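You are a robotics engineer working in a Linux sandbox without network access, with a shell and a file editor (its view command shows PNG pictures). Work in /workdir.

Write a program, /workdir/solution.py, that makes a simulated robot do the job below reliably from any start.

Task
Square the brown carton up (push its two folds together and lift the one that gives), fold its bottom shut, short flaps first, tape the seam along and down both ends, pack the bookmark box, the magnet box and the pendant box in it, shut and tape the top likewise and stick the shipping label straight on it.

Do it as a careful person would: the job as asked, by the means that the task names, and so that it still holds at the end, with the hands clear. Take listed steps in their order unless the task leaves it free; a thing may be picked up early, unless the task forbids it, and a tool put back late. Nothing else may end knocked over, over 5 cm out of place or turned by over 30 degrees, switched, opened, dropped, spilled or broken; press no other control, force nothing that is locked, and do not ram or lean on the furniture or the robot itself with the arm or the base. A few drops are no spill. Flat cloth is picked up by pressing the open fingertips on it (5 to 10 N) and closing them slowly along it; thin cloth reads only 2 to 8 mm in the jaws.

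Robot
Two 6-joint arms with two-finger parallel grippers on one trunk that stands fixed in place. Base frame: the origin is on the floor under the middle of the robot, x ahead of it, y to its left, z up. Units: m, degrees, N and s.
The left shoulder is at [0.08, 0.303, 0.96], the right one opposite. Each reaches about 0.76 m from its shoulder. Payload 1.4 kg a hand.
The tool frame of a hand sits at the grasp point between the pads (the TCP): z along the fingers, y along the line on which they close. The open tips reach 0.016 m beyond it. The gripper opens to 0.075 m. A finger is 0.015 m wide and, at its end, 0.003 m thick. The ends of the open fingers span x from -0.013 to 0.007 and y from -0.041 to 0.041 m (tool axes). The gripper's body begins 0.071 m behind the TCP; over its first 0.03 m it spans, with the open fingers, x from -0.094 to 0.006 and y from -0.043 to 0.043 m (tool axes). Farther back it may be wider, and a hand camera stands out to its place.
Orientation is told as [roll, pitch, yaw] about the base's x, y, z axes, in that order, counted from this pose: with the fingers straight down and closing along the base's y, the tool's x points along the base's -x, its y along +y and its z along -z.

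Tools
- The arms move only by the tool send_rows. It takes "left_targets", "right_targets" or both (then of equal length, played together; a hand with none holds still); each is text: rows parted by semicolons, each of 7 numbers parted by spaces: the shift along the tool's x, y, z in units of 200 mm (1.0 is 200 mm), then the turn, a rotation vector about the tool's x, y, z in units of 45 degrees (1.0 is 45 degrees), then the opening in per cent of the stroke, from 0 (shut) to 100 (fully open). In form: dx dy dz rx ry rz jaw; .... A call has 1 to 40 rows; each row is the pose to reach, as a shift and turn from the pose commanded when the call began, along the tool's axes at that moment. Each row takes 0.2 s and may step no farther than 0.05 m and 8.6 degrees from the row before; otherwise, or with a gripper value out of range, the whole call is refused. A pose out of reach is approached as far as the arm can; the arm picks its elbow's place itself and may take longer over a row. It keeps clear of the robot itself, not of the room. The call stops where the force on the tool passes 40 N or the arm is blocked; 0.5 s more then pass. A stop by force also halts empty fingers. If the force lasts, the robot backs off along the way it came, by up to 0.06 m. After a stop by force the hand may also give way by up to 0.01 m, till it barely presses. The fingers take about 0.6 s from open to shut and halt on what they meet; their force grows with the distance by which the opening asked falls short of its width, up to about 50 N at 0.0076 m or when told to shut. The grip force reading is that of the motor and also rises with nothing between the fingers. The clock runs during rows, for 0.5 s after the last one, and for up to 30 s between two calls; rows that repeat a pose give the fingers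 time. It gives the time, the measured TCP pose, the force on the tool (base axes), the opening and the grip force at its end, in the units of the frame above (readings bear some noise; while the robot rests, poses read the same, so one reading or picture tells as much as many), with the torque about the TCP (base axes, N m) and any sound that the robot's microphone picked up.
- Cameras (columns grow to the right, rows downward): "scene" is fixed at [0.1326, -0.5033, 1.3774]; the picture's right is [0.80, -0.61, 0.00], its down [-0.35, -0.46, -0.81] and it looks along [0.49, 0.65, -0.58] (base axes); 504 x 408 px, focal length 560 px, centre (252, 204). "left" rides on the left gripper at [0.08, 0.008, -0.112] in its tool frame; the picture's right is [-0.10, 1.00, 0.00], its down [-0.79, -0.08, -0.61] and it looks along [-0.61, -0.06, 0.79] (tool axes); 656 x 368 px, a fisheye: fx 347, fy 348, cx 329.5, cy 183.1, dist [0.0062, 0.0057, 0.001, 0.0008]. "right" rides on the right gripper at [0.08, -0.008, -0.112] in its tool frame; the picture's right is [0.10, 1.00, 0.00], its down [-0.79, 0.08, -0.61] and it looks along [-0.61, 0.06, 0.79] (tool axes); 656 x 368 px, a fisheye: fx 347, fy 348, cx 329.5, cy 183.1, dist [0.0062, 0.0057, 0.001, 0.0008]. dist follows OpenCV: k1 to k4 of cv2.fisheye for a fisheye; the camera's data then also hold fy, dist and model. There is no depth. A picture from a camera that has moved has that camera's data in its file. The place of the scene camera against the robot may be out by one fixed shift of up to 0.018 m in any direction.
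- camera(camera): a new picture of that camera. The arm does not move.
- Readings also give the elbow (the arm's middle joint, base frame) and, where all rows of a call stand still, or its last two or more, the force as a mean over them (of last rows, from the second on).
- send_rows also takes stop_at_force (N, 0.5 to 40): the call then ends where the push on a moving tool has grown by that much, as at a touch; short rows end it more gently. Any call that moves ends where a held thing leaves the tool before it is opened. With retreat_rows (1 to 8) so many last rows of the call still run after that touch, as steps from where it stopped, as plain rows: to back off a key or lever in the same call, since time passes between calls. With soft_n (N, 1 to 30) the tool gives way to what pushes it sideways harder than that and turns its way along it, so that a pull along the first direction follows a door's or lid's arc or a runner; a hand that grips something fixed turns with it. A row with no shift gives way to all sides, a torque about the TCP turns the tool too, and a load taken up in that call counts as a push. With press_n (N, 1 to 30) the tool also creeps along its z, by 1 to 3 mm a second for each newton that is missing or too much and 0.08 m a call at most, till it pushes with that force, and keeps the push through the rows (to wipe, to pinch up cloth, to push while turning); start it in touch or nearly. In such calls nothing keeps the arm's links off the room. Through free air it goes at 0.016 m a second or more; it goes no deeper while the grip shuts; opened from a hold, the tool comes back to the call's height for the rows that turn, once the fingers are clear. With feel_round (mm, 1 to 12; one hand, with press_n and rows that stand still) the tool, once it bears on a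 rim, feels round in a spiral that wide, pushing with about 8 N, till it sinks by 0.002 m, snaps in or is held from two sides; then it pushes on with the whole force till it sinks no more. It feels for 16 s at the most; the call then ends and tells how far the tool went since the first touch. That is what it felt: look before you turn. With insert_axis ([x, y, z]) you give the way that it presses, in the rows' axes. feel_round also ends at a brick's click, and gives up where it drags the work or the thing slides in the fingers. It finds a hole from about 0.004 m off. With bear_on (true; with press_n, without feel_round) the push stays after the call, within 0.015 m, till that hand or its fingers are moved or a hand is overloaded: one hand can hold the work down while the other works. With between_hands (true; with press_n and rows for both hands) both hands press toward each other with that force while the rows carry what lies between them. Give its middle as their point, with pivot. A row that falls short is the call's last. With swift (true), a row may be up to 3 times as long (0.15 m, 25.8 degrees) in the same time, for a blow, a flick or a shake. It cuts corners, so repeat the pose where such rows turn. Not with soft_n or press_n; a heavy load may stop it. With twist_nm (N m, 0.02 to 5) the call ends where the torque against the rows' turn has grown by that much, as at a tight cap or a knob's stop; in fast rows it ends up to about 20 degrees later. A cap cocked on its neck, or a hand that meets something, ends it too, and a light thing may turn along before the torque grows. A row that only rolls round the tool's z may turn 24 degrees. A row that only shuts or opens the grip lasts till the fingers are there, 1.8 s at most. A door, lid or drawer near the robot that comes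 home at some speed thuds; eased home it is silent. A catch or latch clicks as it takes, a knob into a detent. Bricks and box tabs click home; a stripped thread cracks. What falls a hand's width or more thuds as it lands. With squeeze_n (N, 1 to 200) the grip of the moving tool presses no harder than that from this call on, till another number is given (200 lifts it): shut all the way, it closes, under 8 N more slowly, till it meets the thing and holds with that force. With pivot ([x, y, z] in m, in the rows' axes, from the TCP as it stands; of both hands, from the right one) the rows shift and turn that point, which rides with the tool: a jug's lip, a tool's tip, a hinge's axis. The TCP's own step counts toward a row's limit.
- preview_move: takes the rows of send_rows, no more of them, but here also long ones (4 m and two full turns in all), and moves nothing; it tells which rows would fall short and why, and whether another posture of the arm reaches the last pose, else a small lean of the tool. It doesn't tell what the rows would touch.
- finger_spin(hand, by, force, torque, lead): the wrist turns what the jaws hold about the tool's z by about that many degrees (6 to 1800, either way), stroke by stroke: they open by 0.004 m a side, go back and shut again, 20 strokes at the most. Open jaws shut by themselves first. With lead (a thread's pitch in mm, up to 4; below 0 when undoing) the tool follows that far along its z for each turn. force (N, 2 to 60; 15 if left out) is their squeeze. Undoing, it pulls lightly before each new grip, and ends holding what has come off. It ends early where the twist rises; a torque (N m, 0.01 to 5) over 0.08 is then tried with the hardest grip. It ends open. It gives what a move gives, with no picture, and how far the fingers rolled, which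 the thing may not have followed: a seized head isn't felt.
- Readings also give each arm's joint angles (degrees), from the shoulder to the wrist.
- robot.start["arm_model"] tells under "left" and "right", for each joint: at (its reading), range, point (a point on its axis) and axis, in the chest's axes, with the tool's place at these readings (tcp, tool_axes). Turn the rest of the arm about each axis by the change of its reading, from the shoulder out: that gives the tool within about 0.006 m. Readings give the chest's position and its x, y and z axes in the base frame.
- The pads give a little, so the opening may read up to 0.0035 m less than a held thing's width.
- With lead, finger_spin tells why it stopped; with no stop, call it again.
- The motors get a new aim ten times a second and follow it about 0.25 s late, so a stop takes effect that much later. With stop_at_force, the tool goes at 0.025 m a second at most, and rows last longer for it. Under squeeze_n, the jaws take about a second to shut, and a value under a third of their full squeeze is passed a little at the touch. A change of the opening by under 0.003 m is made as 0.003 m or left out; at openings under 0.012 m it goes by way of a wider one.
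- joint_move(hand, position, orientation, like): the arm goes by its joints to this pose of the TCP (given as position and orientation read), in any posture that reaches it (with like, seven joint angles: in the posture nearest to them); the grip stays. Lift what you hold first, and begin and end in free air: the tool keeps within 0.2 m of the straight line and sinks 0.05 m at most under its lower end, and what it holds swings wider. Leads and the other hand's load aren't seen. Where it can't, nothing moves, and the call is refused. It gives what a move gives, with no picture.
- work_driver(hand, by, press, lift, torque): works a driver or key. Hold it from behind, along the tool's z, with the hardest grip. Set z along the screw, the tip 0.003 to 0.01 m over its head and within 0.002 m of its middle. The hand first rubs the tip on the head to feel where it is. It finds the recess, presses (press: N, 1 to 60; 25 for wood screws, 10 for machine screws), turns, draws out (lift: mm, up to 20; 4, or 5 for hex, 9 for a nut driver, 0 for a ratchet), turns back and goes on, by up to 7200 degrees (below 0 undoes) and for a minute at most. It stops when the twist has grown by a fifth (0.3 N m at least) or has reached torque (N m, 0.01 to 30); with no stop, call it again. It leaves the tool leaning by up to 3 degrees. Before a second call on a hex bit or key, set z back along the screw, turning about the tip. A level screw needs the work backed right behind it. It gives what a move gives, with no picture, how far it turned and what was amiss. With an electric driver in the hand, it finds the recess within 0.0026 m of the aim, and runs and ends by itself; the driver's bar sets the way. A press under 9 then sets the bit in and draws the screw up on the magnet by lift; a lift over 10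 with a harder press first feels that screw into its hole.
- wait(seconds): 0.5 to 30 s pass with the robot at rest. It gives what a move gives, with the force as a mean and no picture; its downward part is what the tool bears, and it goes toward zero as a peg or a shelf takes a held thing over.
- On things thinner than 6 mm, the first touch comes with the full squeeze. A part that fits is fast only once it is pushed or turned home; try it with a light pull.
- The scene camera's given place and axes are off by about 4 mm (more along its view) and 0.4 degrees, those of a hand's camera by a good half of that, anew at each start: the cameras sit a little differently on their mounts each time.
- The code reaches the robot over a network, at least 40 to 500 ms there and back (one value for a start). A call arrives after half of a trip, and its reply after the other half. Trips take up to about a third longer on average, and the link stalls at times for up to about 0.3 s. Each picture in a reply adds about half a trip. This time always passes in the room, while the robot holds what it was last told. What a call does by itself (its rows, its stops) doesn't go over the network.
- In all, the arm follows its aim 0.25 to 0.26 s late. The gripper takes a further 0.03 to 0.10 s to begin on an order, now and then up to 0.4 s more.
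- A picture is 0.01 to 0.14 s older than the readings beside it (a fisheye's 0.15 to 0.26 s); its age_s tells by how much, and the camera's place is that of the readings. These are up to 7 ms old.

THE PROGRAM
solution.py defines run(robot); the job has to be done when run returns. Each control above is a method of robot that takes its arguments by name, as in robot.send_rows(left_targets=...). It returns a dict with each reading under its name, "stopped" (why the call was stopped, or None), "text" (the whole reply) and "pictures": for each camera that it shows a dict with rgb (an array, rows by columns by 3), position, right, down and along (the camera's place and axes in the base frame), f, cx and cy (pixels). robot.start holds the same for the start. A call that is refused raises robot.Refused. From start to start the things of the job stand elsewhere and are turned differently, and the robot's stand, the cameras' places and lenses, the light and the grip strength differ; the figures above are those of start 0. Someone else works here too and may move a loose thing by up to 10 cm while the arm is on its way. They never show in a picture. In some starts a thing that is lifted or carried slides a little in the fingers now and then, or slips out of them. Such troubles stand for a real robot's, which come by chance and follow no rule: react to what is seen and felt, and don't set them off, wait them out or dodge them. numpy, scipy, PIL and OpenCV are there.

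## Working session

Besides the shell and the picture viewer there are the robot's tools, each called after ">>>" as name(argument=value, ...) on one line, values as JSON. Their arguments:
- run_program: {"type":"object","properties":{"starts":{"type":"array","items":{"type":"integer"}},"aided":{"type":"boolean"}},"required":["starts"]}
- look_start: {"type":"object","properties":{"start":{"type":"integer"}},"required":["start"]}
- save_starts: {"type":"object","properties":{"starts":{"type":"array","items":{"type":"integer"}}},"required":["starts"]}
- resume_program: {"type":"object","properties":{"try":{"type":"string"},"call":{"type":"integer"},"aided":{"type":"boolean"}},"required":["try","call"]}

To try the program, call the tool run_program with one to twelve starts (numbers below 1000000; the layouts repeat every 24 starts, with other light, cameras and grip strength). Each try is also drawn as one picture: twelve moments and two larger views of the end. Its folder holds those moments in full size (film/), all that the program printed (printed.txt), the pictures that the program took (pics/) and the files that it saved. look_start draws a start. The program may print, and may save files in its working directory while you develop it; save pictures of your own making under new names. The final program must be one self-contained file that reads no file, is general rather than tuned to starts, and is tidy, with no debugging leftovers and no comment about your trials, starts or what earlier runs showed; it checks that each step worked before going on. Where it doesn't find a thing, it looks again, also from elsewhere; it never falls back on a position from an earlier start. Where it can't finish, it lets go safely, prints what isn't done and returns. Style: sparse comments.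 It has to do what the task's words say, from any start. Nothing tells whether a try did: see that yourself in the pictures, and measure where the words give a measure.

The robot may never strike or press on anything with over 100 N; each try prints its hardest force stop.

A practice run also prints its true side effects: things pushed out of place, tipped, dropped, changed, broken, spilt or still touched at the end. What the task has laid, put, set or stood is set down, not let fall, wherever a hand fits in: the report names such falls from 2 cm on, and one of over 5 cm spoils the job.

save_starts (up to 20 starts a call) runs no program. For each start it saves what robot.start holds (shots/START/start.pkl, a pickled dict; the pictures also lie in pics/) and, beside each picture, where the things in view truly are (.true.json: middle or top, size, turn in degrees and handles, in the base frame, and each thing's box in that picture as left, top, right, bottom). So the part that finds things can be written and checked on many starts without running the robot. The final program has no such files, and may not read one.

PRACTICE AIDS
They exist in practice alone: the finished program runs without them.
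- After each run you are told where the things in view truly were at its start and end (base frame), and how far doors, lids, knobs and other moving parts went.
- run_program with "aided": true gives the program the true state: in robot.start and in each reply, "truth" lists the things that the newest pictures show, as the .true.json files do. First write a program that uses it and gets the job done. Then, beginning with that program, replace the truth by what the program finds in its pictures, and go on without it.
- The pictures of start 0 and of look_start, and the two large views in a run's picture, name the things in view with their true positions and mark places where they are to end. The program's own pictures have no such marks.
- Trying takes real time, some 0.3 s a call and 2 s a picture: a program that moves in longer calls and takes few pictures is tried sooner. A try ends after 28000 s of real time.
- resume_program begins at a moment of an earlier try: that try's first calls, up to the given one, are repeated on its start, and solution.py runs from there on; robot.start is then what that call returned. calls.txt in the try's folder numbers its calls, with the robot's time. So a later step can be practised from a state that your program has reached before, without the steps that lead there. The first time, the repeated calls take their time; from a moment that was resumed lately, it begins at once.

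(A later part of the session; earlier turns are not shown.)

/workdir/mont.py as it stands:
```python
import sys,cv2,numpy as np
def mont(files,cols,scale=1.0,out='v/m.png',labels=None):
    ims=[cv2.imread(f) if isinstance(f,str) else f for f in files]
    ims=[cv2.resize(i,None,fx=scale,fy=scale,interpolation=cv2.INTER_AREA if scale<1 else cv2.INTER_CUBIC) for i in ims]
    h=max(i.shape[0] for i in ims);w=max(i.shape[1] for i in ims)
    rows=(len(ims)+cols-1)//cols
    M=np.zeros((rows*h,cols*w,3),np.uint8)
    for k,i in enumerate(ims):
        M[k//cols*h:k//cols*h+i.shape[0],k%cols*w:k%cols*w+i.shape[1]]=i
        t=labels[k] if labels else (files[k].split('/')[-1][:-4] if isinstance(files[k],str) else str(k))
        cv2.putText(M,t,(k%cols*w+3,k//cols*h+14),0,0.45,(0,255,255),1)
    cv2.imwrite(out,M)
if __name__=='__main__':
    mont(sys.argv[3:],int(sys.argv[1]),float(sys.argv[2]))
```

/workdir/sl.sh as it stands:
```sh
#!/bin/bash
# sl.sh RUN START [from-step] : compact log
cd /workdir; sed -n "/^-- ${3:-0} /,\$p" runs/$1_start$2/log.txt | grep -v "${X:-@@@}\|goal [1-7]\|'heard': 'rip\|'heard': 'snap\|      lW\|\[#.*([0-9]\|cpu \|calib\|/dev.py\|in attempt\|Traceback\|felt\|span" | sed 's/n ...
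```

```bash
cd /workdir; for s in 66 57; do echo "== $s"; X="fit \|box " W=190 T=12 ./sl.sh 087 $s 1; done; echo "== 54"; X="fit \|tape [lr]" W=190 T=32 ./sl.sh 087 54 6; echo "== 61"; X="fit \|roll" W=190 T=12 ./sl.sh 087 61 11; grep -h -A1 "stopped" runs/087_start59/log.txt | cut -c1-200; grep -h -A3 "steadying" runs/087*/log.txt | grep "true lat" | cut -c1-80
```

```text
== 66
-- 1 making room 23:49:36
 !#92 {'stopped in row 5 (right hand)': "the force on the tool changed by as much as was asked; the commanded pose now lies on the row's line, as far along as the tool got", 'stopped': "stop
 flat -7 3 1.4 lW=2 gun -2 5 0.9
== 1 done at call 103, 194 s
-- 2 squaring the carton up 23:50:43
 File "/workdir/src/m_job.py", line 184, in square
dev.Failed: the carton does not square up
[#157 278s] END | l p=[ 0.382 -0.117 0.881] e=[-1. -1. -1.] F=[-1.6 1.2 -1.3] o=0.0 | r p=[ 0.423 -0.241 0.869] e=[1. 1. 2.] F=[ 2. -0.5 -0.4] o=0.0
 flat -8 3 1.5 lW=2 gun -2 5 0.9
== 57
-- 1 making room 23:48:58
 !#82 {'right hand out of reach, approached as far as the arm can': 'row 3 (row 3: the arm would meet the other arm; short by 0.012 m and 0.0 degrees)'}
 !#83 {'right hand out of reach, approached as far as the arm can': 'row 1 (row 1: the arm would meet the other arm; short by 0.039 m and 2.0 degrees)'}
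 travel off right out of reach [ 0.553 31.575] [ 0.067 0.502 -0.222]
 flat -14 -2 -0.3 lW=2 gun -20 -5 -0.4
== 1 done at call 92, 142 s
-- 2 squaring the carton up 23:50:09
 File "/workdir/src/m_job.py", line 184, in square
dev.Failed: the carton does not square up
[#146 212s] END | l p=[ 0.463 -0.129 0.925] e=[ 1. 0. -0.] F=[-2. 1.9 -0.4] o=0.0 | r p=[ 0.429 -0.283 0.887] e=[ 3. 1. -1.] F=[ 2.5 0.8 -0.4] o=0.0
 flat -14 -4 -0.5 lW=2 gun -20 -5 -0.4
== 54
-- 6 turning it over 23:56:43
 pitches [[25, 25, 25, 25, 25, 25, 25, 25], [25, 25, 25, 25, 25, 25, 25, 25]]
[#300 517s] squeezed | l p=[ 0.403 -0.013 0.868] e=[-2. 8. -5.] F=[-1.9 5.2 -0.6] o=0.0 | r p=[ 0.404 -0.257 0.865] e=[ 2. -7. -4.] F=[ 1.9 -4.1 0.3] o=0.0
 carton true-in-frame [ 6. -5. 126.] yaw 4.0 z-axis [-0.46 0.01 -0.89] kb=90 fb=90 lb=90 lW=88 rb=90 gun 7 10 1.0
[#302 520s] top | l p=[ 0.473 -0.008 0.945] e=[-1. 8. -6.] F=[-3.2 4.9 -1.1] o=0.0 | r p=[ 0.493 -0.251 0.94 ] e=[ 3. -10. -7.] F=[-2.5 -3. -1.2] o=0.0
 merit -0.86
 merit -0.27
 merit 0.2
 carton true-in-frame [ 4. 50. 79.] yaw 1.8 z-axis [ 0. -0. -1.] kb=90 fb=90 lb=90 lW=88 rb=90 gun 7 10 1.0
 carton true-in-frame [10. 43. 79.] yaw -2.7 z-axis [ 0. -0. -1.] kb=90 fb=90 lb=90 lW=88 rb=90 gun 7 10 1.0
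== 6 done at call 321, 547 s
-- 7 packing the bookmark box 23:57:13
 travel off right None [0.005 0.568] [ 0.005 -0.001 -0.002]
 box bookmark 1 0.82 [4.5 0. 0. ] 0.96 0.60
 box bookmark 1 0.48 [ 0. 0. -3.] 0.98 0.47
 !#354 {'stopped in row 8 (right hand)': "the force on the tool changed by as much as was asked; the commanded pose now lies on the row's line, as far along as the tool got", 'stopped': "sto
[#355 614s] seat | r p=[ 0.462 -0.165 0.92 ] e=[0. 0. 0.] F=[-1.7 -0.8 2. ] o=44.9
 box bookmark 1 0.37 [1.5 1.5 3. ] 1.02 0.36
 !#374 {'stopped in row 8 (right hand)': "the force on the tool changed by as much as was asked; the commanded pose now lies on the row's line, as far along as the tool got", 'stopped': "sto
[#375 658s] seat | r p=[ 0.447 -0.166 0.923] e=[0. 0. 0.] F=[-0.3 1.5 3. ] o=44.5
 box bookmark 1 0.87 [-4.5 1.5 -2. ] 0.95 0.63
 !#394 {'stopped in row 8 (right hand)': "the force on the tool changed by as much as was asked; the commanded pose now lies on the row's line, as far along as the tool got", 'stopped': "sto
[#395 704s] seat | r p=[ 0.447 -0.163 0.923] e=[0. 0. 0.] F=[-1.6 -1. -1.1] o=44.9
 File "/workdir/src/m_job.py", line 520, in <lambda>
 File "/workdir/src/k_boxes.py", line 238, in pack
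dev.Failed: the bookmark box does not go in
[#401 716s] END | l p=[0.367 0.279 1.034] e=[0. 0. 0.] F=[1. 0.1 0.5] o=0.0 | r p=[0.451 0.094 0.822] e=[-3. 2. -4.] F=[ 1.2 2.8 -0.9] o=69.4
 carton true-in-frame [ 5. 43. 79.] yaw 10.6 z-axis [ 0. -0. -1.] kb=90 fb=90 lb=90 lW=88 rb=90 gun 7 10 1.0
== 61
 File "/workdir/src/m_job.py", line 522, in <lambda>
 File "/workdir/src/m_job.py", line 342, in seal
 File "/workdir/src/l_gun.py", line 255, in tape
 File "/workdir/src/l_gun.py", line 143, in hold_gun
 File "/workdir/src/l_gun.py", line 76, in turn_gun
 File "/workdir/src/l_gun.py", line 35, in take_gun
 File "/workdir/src/l_gun.py", line 26, in locate_gun
 File "/workdir/src/j_place.py", line 184, in inspect
 File "/workdir/src/j_place.py", line 172, in hunt
dev.Failed: the tape gun is not to be seen
[#554 1043s] END | l p=[0.345 0.171 0.893] e=[ 2. -0. 2.] F=[-1.2 -0.7 -0.3] o=0.0 | r p=[ 0.366 -0.28 1.033] e=[-2. -1. -1.] F=[0.2 0.3 0.2] o=0.0
 carton true-in-frame [-30. -12. 52.] yaw -4.3 z-axis [-0.99 0.14 0. ] kb=90 kt=48 fb=90 ft=49 lb=90 lt=88 lW=88 rb=90 rt=88 | gun 7 67 55.2
   !#549 {'stopped in row 1 (left hand)': 'the force on the tool passed its limit at 48 N (the readings are from after the stop); the commanded pose is now the measured one', 'stopped': 'stopped in ro
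[#550 1044s] shut | l p=[0.526 0.161 0.83 ] e=[0. 0. 0.] F=[ 0.7 -0.3  1.1] o=0.3
     true lat 3 (mine 2) tilt 90 (mine 90.2) handle lat 2 (mine 1) low 124
     true lat 6 (mine -2) tilt 91 (mine 90.1) handle lat 2 (mine -2) low 129
     true lat 8 (mine 1) tilt 91 (mine 90.1) handle lat 4 (mine 1) low 55
     true lat 9 (mine 2) tilt 91 (mine 90.6) handle lat 4 (mine 0) low 130
     true lat 6 (mine -1) tilt 91 (mine 90.2) handle lat 3 (mine -2) low 53
     true lat 14 (mine 2) tilt 92 (mine 90.8) handle lat 6 (mine -1) low 132
     true lat 14 (mine 1) tilt 91 (mine 90.6) handle lat 9 (mine -1) low 56
     true lat 5 (mine 0) tilt 92 (mine 90.5) handle lat -2 (mine -2) low 127
     true lat 11 (mine 2) tilt 94 (mine 90.1) handle lat -5 (mine 2) low 120
     true lat 4 (mine 2) tilt 92 (mine 90.5) handle lat -4 (mine -1) low 54
```

```bash
cd /workdir && sed -n '/^-- 6 /,/^-- 7/p' runs/087_start54/log.txt | grep "fit\|tape\|merit" | cut -c1-90 | sed 's/  */ /g' | tr '\n' ';'; echo; ls runs/087_start54/pics/*.png | sed 's/.*\///' | awk -F_ '$1>=320 && $1<=345' | tr '\n' ' '; echo; ls runs/087_start66/pics/*scene.png | tail -3;  ls runs/087_start57/pics/*scene.png | tail -3; X="fit " W=150 ./sl.sh 087 61 11 | head -24; ls runs/087_start61/pics/*.png | sed 's/.*\///' | tail -32 | tr '\n' ' '
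```

```text
 fit right [ 2.4 -23.9 -4.9 0. -0.7] 0.53; fit left [ 8.2 -15.4 2.1 0. -2.3] 0.62; tape right 0/15 [0.354 0.327 0.332 0.342]; tape left 0/15 [0.361 0.363 0.339 0.341]; merit -0.86; fit right [ 1.7 -1.7 -0.7 0. -3.6] 0.70; fit left [ 7.7 -2.4 0.9 -0. -1.8] 0.63; tape right 3/15 [0.322 0.417 0.418 0.254]; tape left 0/15 [0.373 0.414 0.393 0.359]; merit -0.27; fit right [ 4. -24.7 -7.3 0. 0.4] 0.57; fit left [ 8.4 -14.6 1.9 0. -3.1] 0.63; tape right 0/0 ; tape left 0/15 [0.369 0.371 0.343 0.356]; merit 0.2; fit left [ 2.7 5.8 6.3 0. -2.8] 0.72; fit right [ -5.7 -9.8 -10.8 0. 0.2] 0.55; fit right [ -5.7 -9.8 -10.9 0. 0.1] 0.55; fit right [-8.1 10.7 7.4 0. -6. ] 0.62;
320_left.png 323_right.png 327_left.png 328_scene.png 333_scene.png 339_right.png 342_left.png 345_left.png 
runs/087_start66/pics/170_scene.png
runs/087_start66/pics/179_scene.png
runs/087_start66/pics/186_scene.png
runs/087_start57/pics/154_scene.png
runs/087_start57/pics/164_scene.png
runs/087_start57/pics/171_scene.png
-- 11 taping its top 00:02:22
 steadying (0.03489643095309169, 86) [-0.004 -0.036 18.703 50.418 35.859]
 !#480 {'heard': 'thud', 'stopped in row 20 (right hand)': 'the held thing left the tool; the commanded pose is now the measured one', 'stopped': 'sto
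 SLIPPED gun [ 0.49 -0.421 1.098]
he above exception, another exception occurred:

 File "/workdir/src/m_job.py", line 522, in <lambda>
 File "/workdir/src/m_job.py", line 342, in seal
 File "/workdir/src/l_gun.py", line 255, in tape
 File "/workdir/src/l_gun.py", line 143, in hold_gun
 File "/workdir/src/l_gun.py", line 76, in turn_gun
 File "/workdir/src/l_gun.py", line 35, in take_gun
 File "/workdir/src/l_gun.py", line 26, in locate_gun
 File "/workdir/src/j_place.py", line 184, in inspect
 File "/workdir/src/j_place.py", line 172, in hunt
dev.Failed: the tape gun is not to be seen
[#554 1043s] END | l p=[0.345 0.171 0.893] e=[ 2. -0. 2.] F=[-1.2 -0.7 -0.3] o=0.0 | r p=[ 0.366 -0.28 1.033] e=[-2. -1. -1.] F=[0.2 0.3 0.2] o=0.0
 carton true-in-frame [-30. -12. 52.] yaw -4.3 z-axis [-0.99 0.14 0. ] kb=90 kt=48 fb=90 ft=49 lb=90 lt=88 lW=88 rb=90 rt=88 | gun 7 67 55.2
501_left.png 504_right.png 505_scene.png 508_right.png 512_right.png 516_left.png 522_right.png 525_right.png 528_right.png 532_right.png 535_right.png 538_right.png 541_right.png 545_left.png 548_left.png 551_right.png 554_right.png 555_scene.png 558_right.png 559_scene.png 562_right.png 563_scene.png 567_right.png 570_right.png 573_right.png 576_right.png 579_right.png 582_right.png 585_right.png 589_left.png 592_left.png 593_scene.png 
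```

```bash
cd /workdir && A=runs/087_start54/pics; B=runs/087_start61/pics; python3 mont.py 3 0.9 $(ls $A/31[5-9]_right.png) $A/320_left.png $A/328_scene.png runs/087_start66/pics/179_scene.png runs/087_start57/pics/164_scene.png $B/593_scene.png $B/522_right.png $B/551_right.png $B/558_right.png
```

```text
ls: cannot access 'runs/087_start54/pics/31[5-9]_right.png': No such file or directory
```

View /workdir/v/m.png

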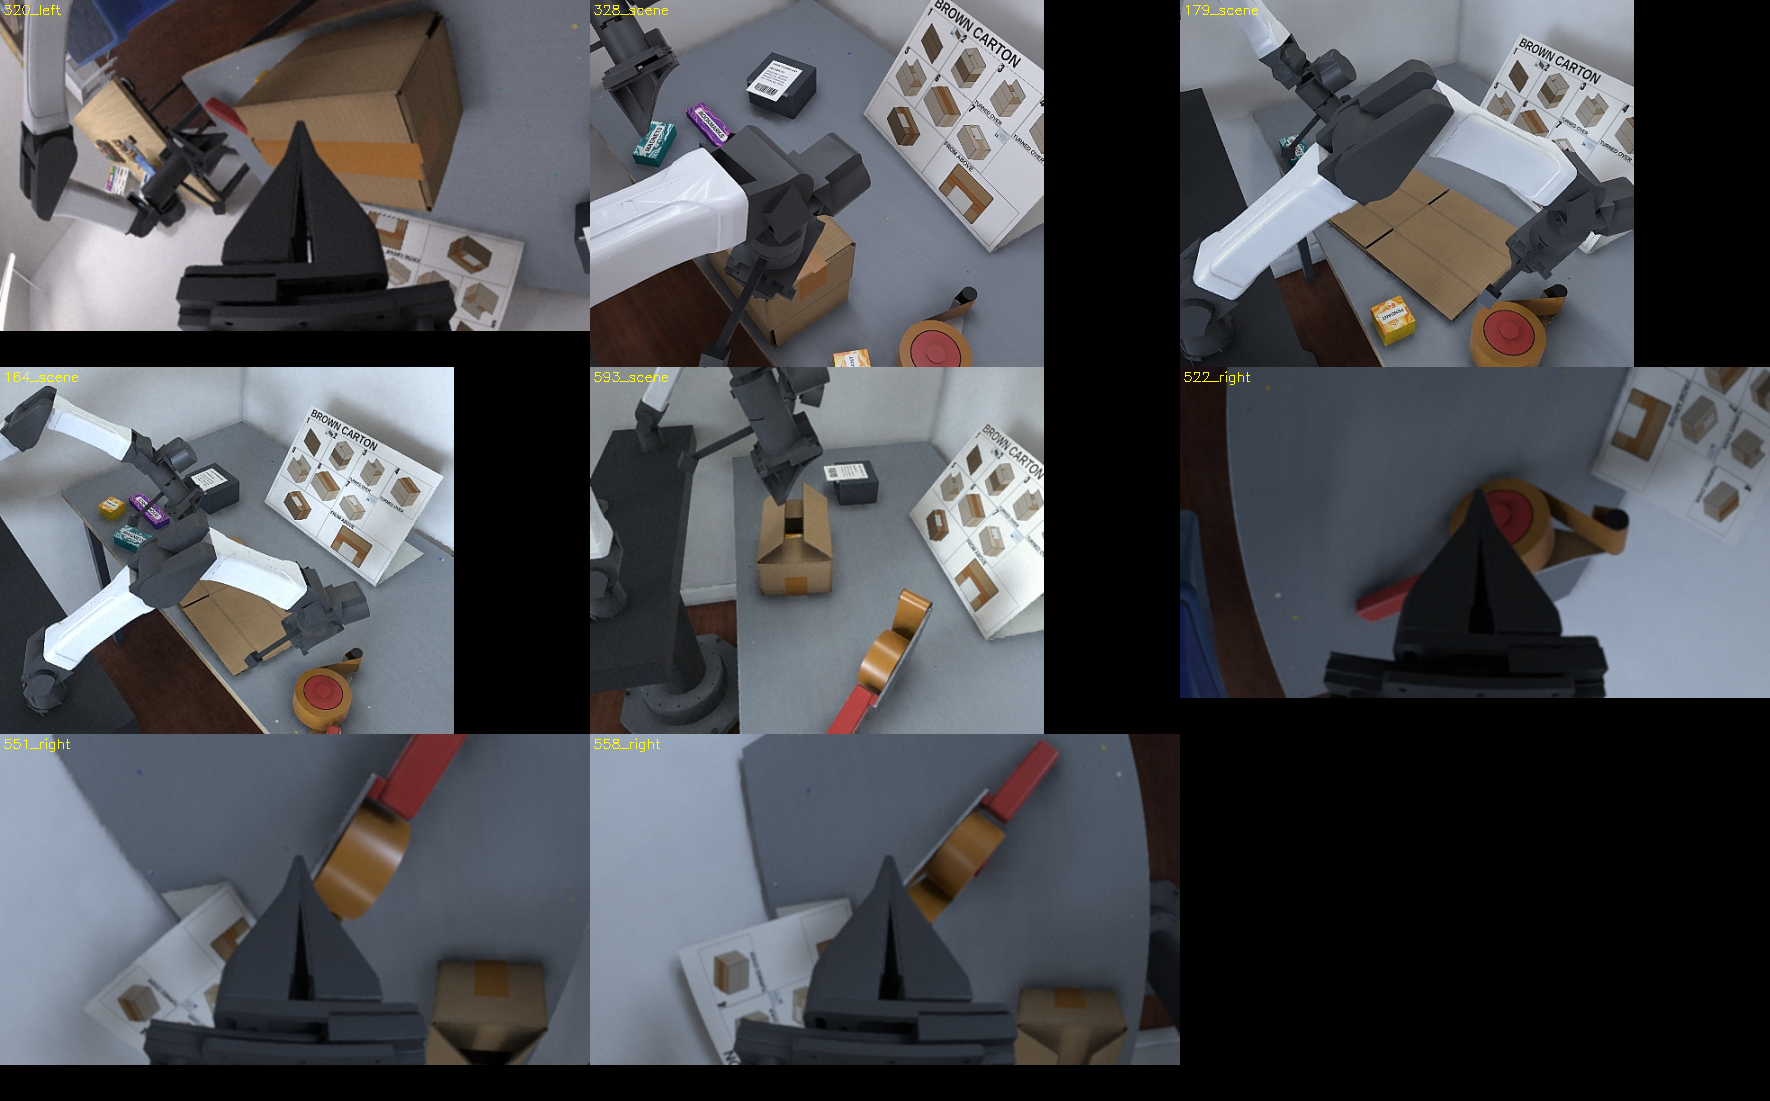

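```bash
cd /workdir && wc -l src/*.py && grep -n "^def \|^class \|    def " src/m_job.py src/l_gun.py src/j_place.py src/g_things.py src/k_boxes.py
```

```text
   118 src/a_base.py
    90 src/b_arm.py
    84 src/c_cam.py
   140 src/d_rig.py
   114 src/e_space.py
   138 src/f_fit.py
   263 src/g_things.py
    97 src/h_calib.py
   210 src/i_poses.py
   260 src/j_place.py
   238 src/k_boxes.py
   264 src/l_gun.py
   540 src/m_job.py
  2556 total
src/m_job.py:3:def both(function):
src/m_job.py:7:class Job(Gun):
src/m_job.py:8:    def choose_station(self):
src/m_job.py:14:        def score(C):
src/m_job.py:27:    def plan_sliding(self):
src/m_job.py:31:        def score(F):
src/m_job.py:34:        def press_for(hand, places):
src/m_job.py:43:    def plan_squaring(self, C):
src/m_job.py:48:        def score(D):
src/m_job.py:60:    def make_room(self):
src/m_job.py:83:    def find_flat_again(self):
src/m_job.py:95:    def feel_table(self, poses):
src/m_job.py:112:    def raise_fold(self, hardest, rise):
src/m_job.py:127:        def at_folds(F, angle, lifted=0.0, slack=0.0):
src/m_job.py:132:        def clamp(*stages, speed=0.03):
src/m_job.py:167:    def bend_over(self, seconds):
src/m_job.py:174:    def square(self):
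src/m_job.py:186:    def hinge(self, keys, force, weight):
src/m_job.py:188:        def eased(hand, frame, across, height, pitch):
src/m_job.py:206:    def stand_up(self):
src/m_job.py:219:    def rack(self):
src/m_job.py:230:    def astray(self):
src/m_job.py:234:    def settle(self):
src/m_job.py:249:    def fold_short_flaps(self, deck, seconds):
src/m_job.py:262:    def fold_long_flaps(self, deck, holder):
src/m_job.py:266:        def at(hand, angle, force=0.0):
src/m_job.py:300:    def shut(self, form, angle=0.0):
src/m_job.py:320:    def tape_lies(self, found, hand, line, side, need):
src/m_job.py:332:    def tails_lie(self, found):
src/m_job.py:336:    def seam_lies(self, found, deck):
src/m_job.py:339:    def seal(self, form):
src/m_job.py:352:    def turn_over(self):
src/m_job.py:369:    def recognise(self, *forms):
src/m_job.py:373:        def guess(form):
src/m_job.py:392:    def label_grasp(self, C):
src/m_job.py:396:        def score(grasp):
src/m_job.py:403:    def take_label(self):
src/m_job.py:429:    def lay_label(self):
src/m_job.py:434:        def dab(along, across, height, force=0.0):
src/m_job.py:452:    def label_place(self):
src/m_job.py:457:        def score(C):
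src/m_job.py:466:    def stick_label(self):
src/m_job.py:482:    def recover(self):
src/m_job.py:494:    def attempt(self, step):
src/m_job.py:503:    def let_go(self):
src/m_job.py:511:    def steps(self):
src/m_job.py:528:def run(robot):
src/l_gun.py:7:class Gun(Boxes):
src/l_gun.py:8:    def gun_spot(self, keep_out):
src/l_gun.py:14:        def score(G):
src/l_gun.py:25:    def locate_gun(self, H):
src/l_gun.py:29:    def can_grasp(self, G, grasp):
src/l_gun.py:32:    def take_gun(self, grasp):
src/l_gun.py:51:    def put_gun(self, G):
src/l_gun.py:59:    def turn_gun(self, G):
src/l_gun.py:61:        def stage(now):
src/l_gun.py:81:    def drag_gun(self, *tests):
src/l_gun.py:94:    def plan_righting(self):
src/l_gun.py:101:        def fits(way):
src/l_gun.py:116:    def right_gun(self):
src/l_gun.py:140:    def hold_gun(self):
src/l_gun.py:148:    def steadying_for(self, C, deck):
src/l_gun.py:161:        def score(style):
src/l_gun.py:181:    def roller(self):
src/l_gun.py:184:    def roll(self, *keys):
src/l_gun.py:191:    def meet_wall(self, along, height, lean, force):
src/l_gun.py:201:    def first_half(self, deck, C):
src/l_gun.py:230:    def second_half(self, deck, C, lean, aside, style):
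src/l_gun.py:253:    def tape(self, form):
src/j_place.py:10:def rest_pose(hand):
src/j_place.py:14:def lying(T, size):
src/j_place.py:18:def gun_blocks(G):
src/j_place.py:22:def beside(balls, blocks):
src/j_place.py:26:def footprint(C, hand, T):
src/j_place.py:34:def first_good(options, score, enough):
src/j_place.py:46:class Place:
src/j_place.py:49:    def __init__(self, robot):
src/j_place.py:57:    def blocks(self, *skip):
src/j_place.py:69:    def on_table(self, points):
src/j_place.py:73:    def slack(self, hand, poses, blocks, jaw=0.0, partner=None):
src/j_place.py:85:    def partner(self, hand):
src/j_place.py:92:    def travel(self, hand, goal, jaw=None, extra=()):
src/j_place.py:109:    def rest(self, *hands):
src/j_place.py:114:    def back_off(self):
src/j_place.py:119:    def snapshot(self, hand):
src/j_place.py:123:    def view_from(self, hand, target, distances=(0.22, 0.3), elevations=(50, 90), near=None, avoid=(), extra=(), show=None, side=EZ):
src/j_place.py:128:        def cost(T):
src/j_place.py:140:    def seek(self, finder, name, hand, target, views=(), **where):
src/j_place.py:157:    def hunt(self, finder, name, near, views=(), extra=()):
src/j_place.py:175:    def inspect(self, finder, old, name, hand, grasp, target, jaw, show=None):
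src/j_place.py:186:    def set_carton(self, T, form):
src/j_place.py:190:    def view_carton(self, hand, finder):
src/j_place.py:198:    def measure(self, *hands):
src/j_place.py:200:        def finder(views):
src/j_place.py:217:    def survey(self):
src/j_place.py:256:    def widen(self):
src/g_things.py:10:def flat_edges():
src/g_things.py:26:def around(T, spread, step):
src/g_things.py:30:def sharpest(views, point, count=3):
src/g_things.py:34:    def merit(view):
src/g_things.py:41:def pixels(view, T, length):
src/g_things.py:45:def spot_flat(views, near=None, spread=0.0):
src/g_things.py:53:def find_flat(views):
src/g_things.py:60:def box_field(view, colour, T):
src/g_things.py:70:def find_box(views, name, near=None, spread=0.14):
src/g_things.py:95:def box_area(view, name, C):
src/g_things.py:113:def spot_gun(views, near, yaws, side, edges):
src/g_things.py:114:    def stencil(x, y):
src/g_things.py:127:def red_share(views, points):
src/g_things.py:131:def find_gun(views, near=None):
src/g_things.py:149:def find_label(views, near=None, spread=0.14):
src/g_things.py:151:    def stencil(x, y):
src/g_things.py:159:def fit_label(views, T, reaches=(30, 20, 10, 6, 3)):
src/g_things.py:167:def white_at(view, point, size=0.02):
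src/g_things.py:173:def find_table_edge(views, flat):
src/g_things.py:188:class Form:
src/g_things.py:191:    def __init__(self, half_width, height, axis, walls, gable=0.0, limp=False):
src/g_things.py:200:    def placed(self, T, x):
src/g_things.py:218:def tail_line(form, hand):
src/g_things.py:224:def seam_line(deck):
src/g_things.py:228:def find_carton(view, form, near, yaws=(0,)):
src/g_things.py:234:    def overlap(x):
src/g_things.py:237:    def settle_on_edges(first):
src/g_things.py:251:def tape_marks(view, C, a, b, across):
src/g_things.py:261:def tape_share(view, C, *line):
src/k_boxes.py:8:def box_jaw(name):
src/k_boxes.py:12:def turns(name):
src/k_boxes.py:16:def grasps(name, leans=ALL_LEANS):
src/k_boxes.py:22:class Boxes(Place):
src/k_boxes.py:23:    def ease(self, name, T, blocks, hand, grasp):
src/k_boxes.py:27:    def graspable(self, name, T, blocks, need=0.011, leans=ALL_LEANS):
src/k_boxes.py:30:    def packable(self, name, T, blocks, need=0.011):
src/k_boxes.py:36:    def spot_test(self, name, keep_out, suits):
src/k_boxes.py:42:        def test(S):
src/k_boxes.py:49:    def carry(self, name, keep_out, suits):
src/k_boxes.py:69:    def drag_plan(self, T, top, balls, blocks, test):
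src/k_boxes.py:71:        def ease(S, hand, press):
src/k_boxes.py:88:    def drag(self, T, S, presses, force):
src/k_boxes.py:90:        def way(hand):
src/k_boxes.py:103:    def nudge_box(self, name, keep_out, suits):
src/k_boxes.py:113:    def locate(self, name, hand, H):
src/k_boxes.py:122:    def pick(self, name, hand, grasp):
src/k_boxes.py:140:    def set_down(self, hand, name, place, H):
src/k_boxes.py:148:    def clear_table(self, keep_out):
src/k_boxes.py:152:        def improve(name):
src/k_boxes.py:166:    def staging(self):
src/k_boxes.py:170:    def make_way(self, name):
src/k_boxes.py:181:    def fetch(self, name):
src/k_boxes.py:188:            def handy(S):
src/k_boxes.py:206:    def lies_inside(self, name):
src/k_boxes.py:214:    def pack(self, name):
```

```bash
cd /workdir && sed -n 1,175p src/m_job.py
```

```text
# ---------------------------------------------------------------- the carton

def both(function):
    return {h: function(h) for h in HANDS}


class Job(Gun):
    def choose_station(self):
        """The carton's place for folding, taping and packing."""
        fixed = self.blocks("carton", "gun", *BOXES)
        body = np.array([(x, y, 0.02, 0.001) for x in np.linspace(-HALF_L, HALF_L, 7) for y in np.linspace(-HALF_W, HALF_W, 5)])
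        boxes = [lying(T, BOXES[name][1]) for name, T in self.boxes.items()]

        def score(C):
            deck, there = UPTURNED.height, placed(C, body)
            rooms = [room(h, on_short_flap(C, h, deck, 160, 4), on_long_flap(C, h, deck, 0, off=0.015)) for h in HANDS]
            rooms += [room("left", astride(C, deck + 0.08)), room("right", *packing_way(C, "bookmark", -7))]
            gun = placed(rolling(C, -0.126, 0.05, 80), GUN_BALLS)
            need = min(min(rooms) * 0.002, self.on_table(there), beside(there, fixed) - 0.02, beside(gun, fixed), 0.02)
            return need + 0.3 * min(beside(there, boxes) - 0.03, 0) - 0.02 * norm(C[:2, 3] - (0.43, -0.13))

        spots = [flat_pose(x, y, yaw) for x in np.arange(0.42, 0.5, 0.01) for y in np.arange(-0.16, -0.065, 0.01) for yaw in (-89, -85)]
        self.station, value = first_good(spots, score, 1)
        if value < -0.03:
            raise Failed("there is no place to work on the carton")

    def plan_sliding(self):
        """A pose of the flat carton in which both hands get at its folds, and their poses for sliding it there."""
        C, fixed = self.carton, self.blocks("carton", "gun", *BOXES)

        def score(F):
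            return min(self.slack(h, [before_fold(F, h, z) for z in (0.008, 0.05)], fixed) for h in HANDS)

        def press_for(hand, places):
            options = [on_flat(hand, along, across, pitch) for pitch in (8, 16) for across in (-0.03, -0.07) for along in places]
            return first_good(options, lambda press: self.slack(hand, [blend(C, F, s) @ press for s in (0, 0.5, 1)], fixed), 0.015)[0]

        if score(C) > 0.008:
            return C, {}
        F = first_good([blend(C, self.station @ pose((-0.03, 0.02, 0)), s) for s in (0.25, 0.4, 0.55, 0.7, 0.85, 1)], score, 0.02)[0]
        return F, {"left": press_for("left", (-0.04, 0.0)), "right": press_for("right", (0.19, 0.15))}

    def plan_squaring(self, C):
        """Choose where the raised carton is bent over; returns the room that the squaring takes."""
        fixed, ahead = self.blocks("carton", "gun", *BOXES), self.station @ pose((0, 0.036, 0))
        leaning = np.array([(x, y, z, 0.005) for x, z in ((-0.2, 0.09), (-0.11, 0.01), (0, 0.01)) for y in (-0.12, 0, 0.12)])

        def score(D):
            right = [at_fold(D, "right", *fold_at(86))] + [on_ridge(D, a, 6) for a in (88, 134)]
            return min(self.slack("right", right, fixed), self.slack("left", leaving_fold(D), fixed), beside(placed(D, leaning), fixed),
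                       *[self.slack(h, [on_end(D, h, -0.036, HALF_W, 25, off=0.025)], BODY) for h in HANDS])

        within = sorted((C @ pose((s, 0, 0)) for s in np.arange(0.05, 0.111, 0.02)), key=lambda D: gap(D, ahead)[0])
        D = self.bending = first_good([blend(D, ahead, s) for s in (0, 0.25, 0.5, 0.75, 1) for D in within], score, 0.012)[0]
        tube = D @ pose((0, -0.036, 0))
        return ([Block(blend(C, D, s), (HALF_L, FLAP_END - 0.005, 0.1)) for s in (0.5, 1)] + [Block(D, (0.13, 0.11, 0.1))]
                + [footprint(C, h, before_fold(C, h, 0.008)) for h in HANDS]
                + [Block(blend(tube, self.station, s), (HALF_L + 0.012, HALF_W + 0.015, 0.1)) for s in (0, 0.25, 0.5, 0.75)])

    def make_room(self):
        for _ in range(4):
            self.choose_station()
            C, (F, presses) = self.carton, self.plan_sliding()
            keep_out = self.plan_squaring(F) + [Block(self.station, (HALF_L + 0.02, HALF_W + 0.025, 0.1))]
            for way in [blend(C, F, s) for s in (0.5, 1) if presses]:
                keep_out += [Block(way @ pose(FLAT_BULK[0]), FLAT_BULK[1])] + [footprint(way, h, way @ presses[h]) for h in HANDS]
            self.rest("left")
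            if self.gun_home is None:
                self.locate_gun(self.gun @ TURNING)
                self.gun_home = self.gun
            self.gun_turned = self.gun_spot(keep_out)
            self.turn_gun(self.gun_turned)
            self.clear_table(keep_out)
            if self.find_flat_again() < 0.02:
                if not presses:
                    return
                self.drag(self.carton, F, presses, 6)
                self.carton = F
                self.find_flat_again()
                print("   slid", gap(C, F), gap(self.carton, F))  # DEBUG
        raise Failed("the flat carton does not come to lie within reach")

    def find_flat_again(self):
        before, found = self.carton, []
        self.bulk, self.form, self.shear = FLAT_BULK, None, 88.0
        for h in HANDS:
            if apart(self.partner(h), arm_balls(h, at_fold(before, h, 0.075, 0.2), 0)) < 0.05:
                self.rest(other(h))
            near = at_fold(self.carton, h, 0.075 + 0.15 * MIRROR[h], 0.12)
            found.append(self.seek(lambda views: find_flat(views[-1:]), "flat carton", h, apply(self.carton, FLAT_BULK[0]),
                                   distances=(0.28, 0.36), near=near))
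        self.carton = blend(*found, 0.5)
        return gap(before, self.carton)[0]

    def feel_table(self, poses):
        """How far above or below these poses each hand meets the table: as measured, and as commanded."""
        rig, found = self.rig, {}
        rig.move(speed=0.06, **{h: up(T, 0.012) for h, T in poses.items()})
        rig.move(speed=0.02, hold=1, **{h: up(T, 0.008) for h, T in poses.items()})
        first = both(lambda h: (rig.at[h][2, 3] - rig.cmd[h][2, 3], rig.force(h)[2]))
        for height in np.arange(0.007, -0.018, -0.0012):
            todo = [h for h in poses if h not in found]
            if not todo:
                return found
            rig.move(hold=1, **{h: up(poses[h], height) for h in todo})
            for h in todo:
                lag, force = np.subtract((rig.at[h][2, 3] - rig.cmd[h][2, 3], rig.force(h)[2]), first[h])
                if lag > 0.0012 and force > 2 or force > 7:
                    found[h] = (rig.at[h][2, 3] - poses[h][2, 3], height)
        raise Failed("the table is not felt")

    def raise_fold(self, hardest, rise):
        """Push the folds together and lift the right one till the end walls stand; tells whether it gave."""
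        rig, C, D, flat = self.rig, self.carton, self.bending, self.form is None
        first = 2 if flat else 90 - self.shear
        for h in HANDS:
            self.travel(h, before_fold(C, h, 0.05, first), jaw=0.0)
        seen = find_flat([rig.look("scene")]) if flat else None
        if seen is not None and gap(seen, C)[0] > 0.025:
            return False
        felt = self.feel_table({h: before_fold(C, h, 0, first) for h in HANDS[:1 + flat]})
        print("   felt", felt, None if seen is None else gap(seen, C))  # DEBUG
        C = C @ pose((-0.011, 0, 0))
        level = {"left": felt["left"][1] + 0.001, "right": felt["right"][0] + 0.0063 + rise if flat else 0.0}
        crease = level["right"]

        def at_folds(F, angle, lifted=0.0, slack=0.0):
            along, height = fold_at(angle)
            return {"left": at_fold(F, "left", FOLD_A, level["left"] + lifted, lifted * 400),
                    "right": at_fold(F, "right", along + slack, level["right"] + height)}

        def clamp(*stages, speed=0.03):
            paths = both(lambda h: [])
            for angle, force, *rest in stages:
                F, lifted = rest or (C, 0)
                along, height = fold_at(angle)
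                push, poses = unit(F[:3, 0] * (along + 0.11) + EZ * height) * force, at_folds(F, angle, lifted)
                for h, load in (("left", push * (1, 1, 0)), ("right", -push)):
                    paths[h].append(pushing(h, poses[h], (load, apply(poses[h], (0.007, 0, 0.016)))))
            stop = rig.move(speed=speed, hold=2, **paths)
            st(rig, str(stages[-1][:2])); rig.look("scene"); print("      ", angles())  # DEBUG
            return stop, norm(apply(rig.at["left"], TIP) - apply(rig.at["right"], TIP))

        for slack in (0.025, 0.023):
            rig.move(speed=0.03, hold=1, **at_folds(C, first, slack=slack))
            level["right"] = crease - (rig.at["right"][2, 3] - rig.cmd["right"][2, 3])
        clamp((first, 0))
        if flat:
            stop, span = clamp((2, 7))
            for force in np.linspace(8, hardest, 5):
                stop = stop or clamp((8, force))[0]
            if not stop:
                stop, shorter = clamp((14, 17), (20, 12), (30, 9), (35, 7), speed=0.05)
            if stop or shorter > span - 0.008:
                clamp((8, 6), (2, 3), speed=0.05)
                rig.move(**both(lambda h: [before_fold(self.carton, h, z) for z in (0.01, 0.05)]))
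                self.set_carton(self.carton, TUBE)
                return False
        clamp(*[stage for stage in ((40, 6), (50, 5), (60, 4), (70, 3), (80, 3), (86, 3)) if stage[0] > first], speed=0.06)
        clamp((86, 1.5, C, 0.012))
        clamp(*[(86, 2.5, blend(C, D, s), 0.012) for s in (0.25, 0.5, 0.75, 1)], speed=0.05)
        rig.move(right=[on_ridge(D, 88, 4), on_ridge(D, 97, 6)], speed=0.04, hold=2)
        rig.move(left=leaving_fold(D))
        self.set_carton(D, TUBE)
        return True

    def bend_over(self, seconds):
        """Bend the walls' creases well past square, so that they spring back to it."""
        rig, C = self.rig, self.carton
        rig.move(right=[on_ridge(C, a, 6) for a in (105, 115, 125, 134)], speed=0.05)
        rig.wait(seconds)
        rig.move(right=[on_ridge(C, a, 3) for a in (125, 115, 105)] + [on_ridge(C, 95, 0), up(on_ridge(C, 92, 0), 0.04)], speed=0.05)

    def square(self):
        for hardest, rise in ((26, 0), (26, 0.0015), (22, -0.001), (26, 0.0025), (28, 0), (26, 0.001)):
```

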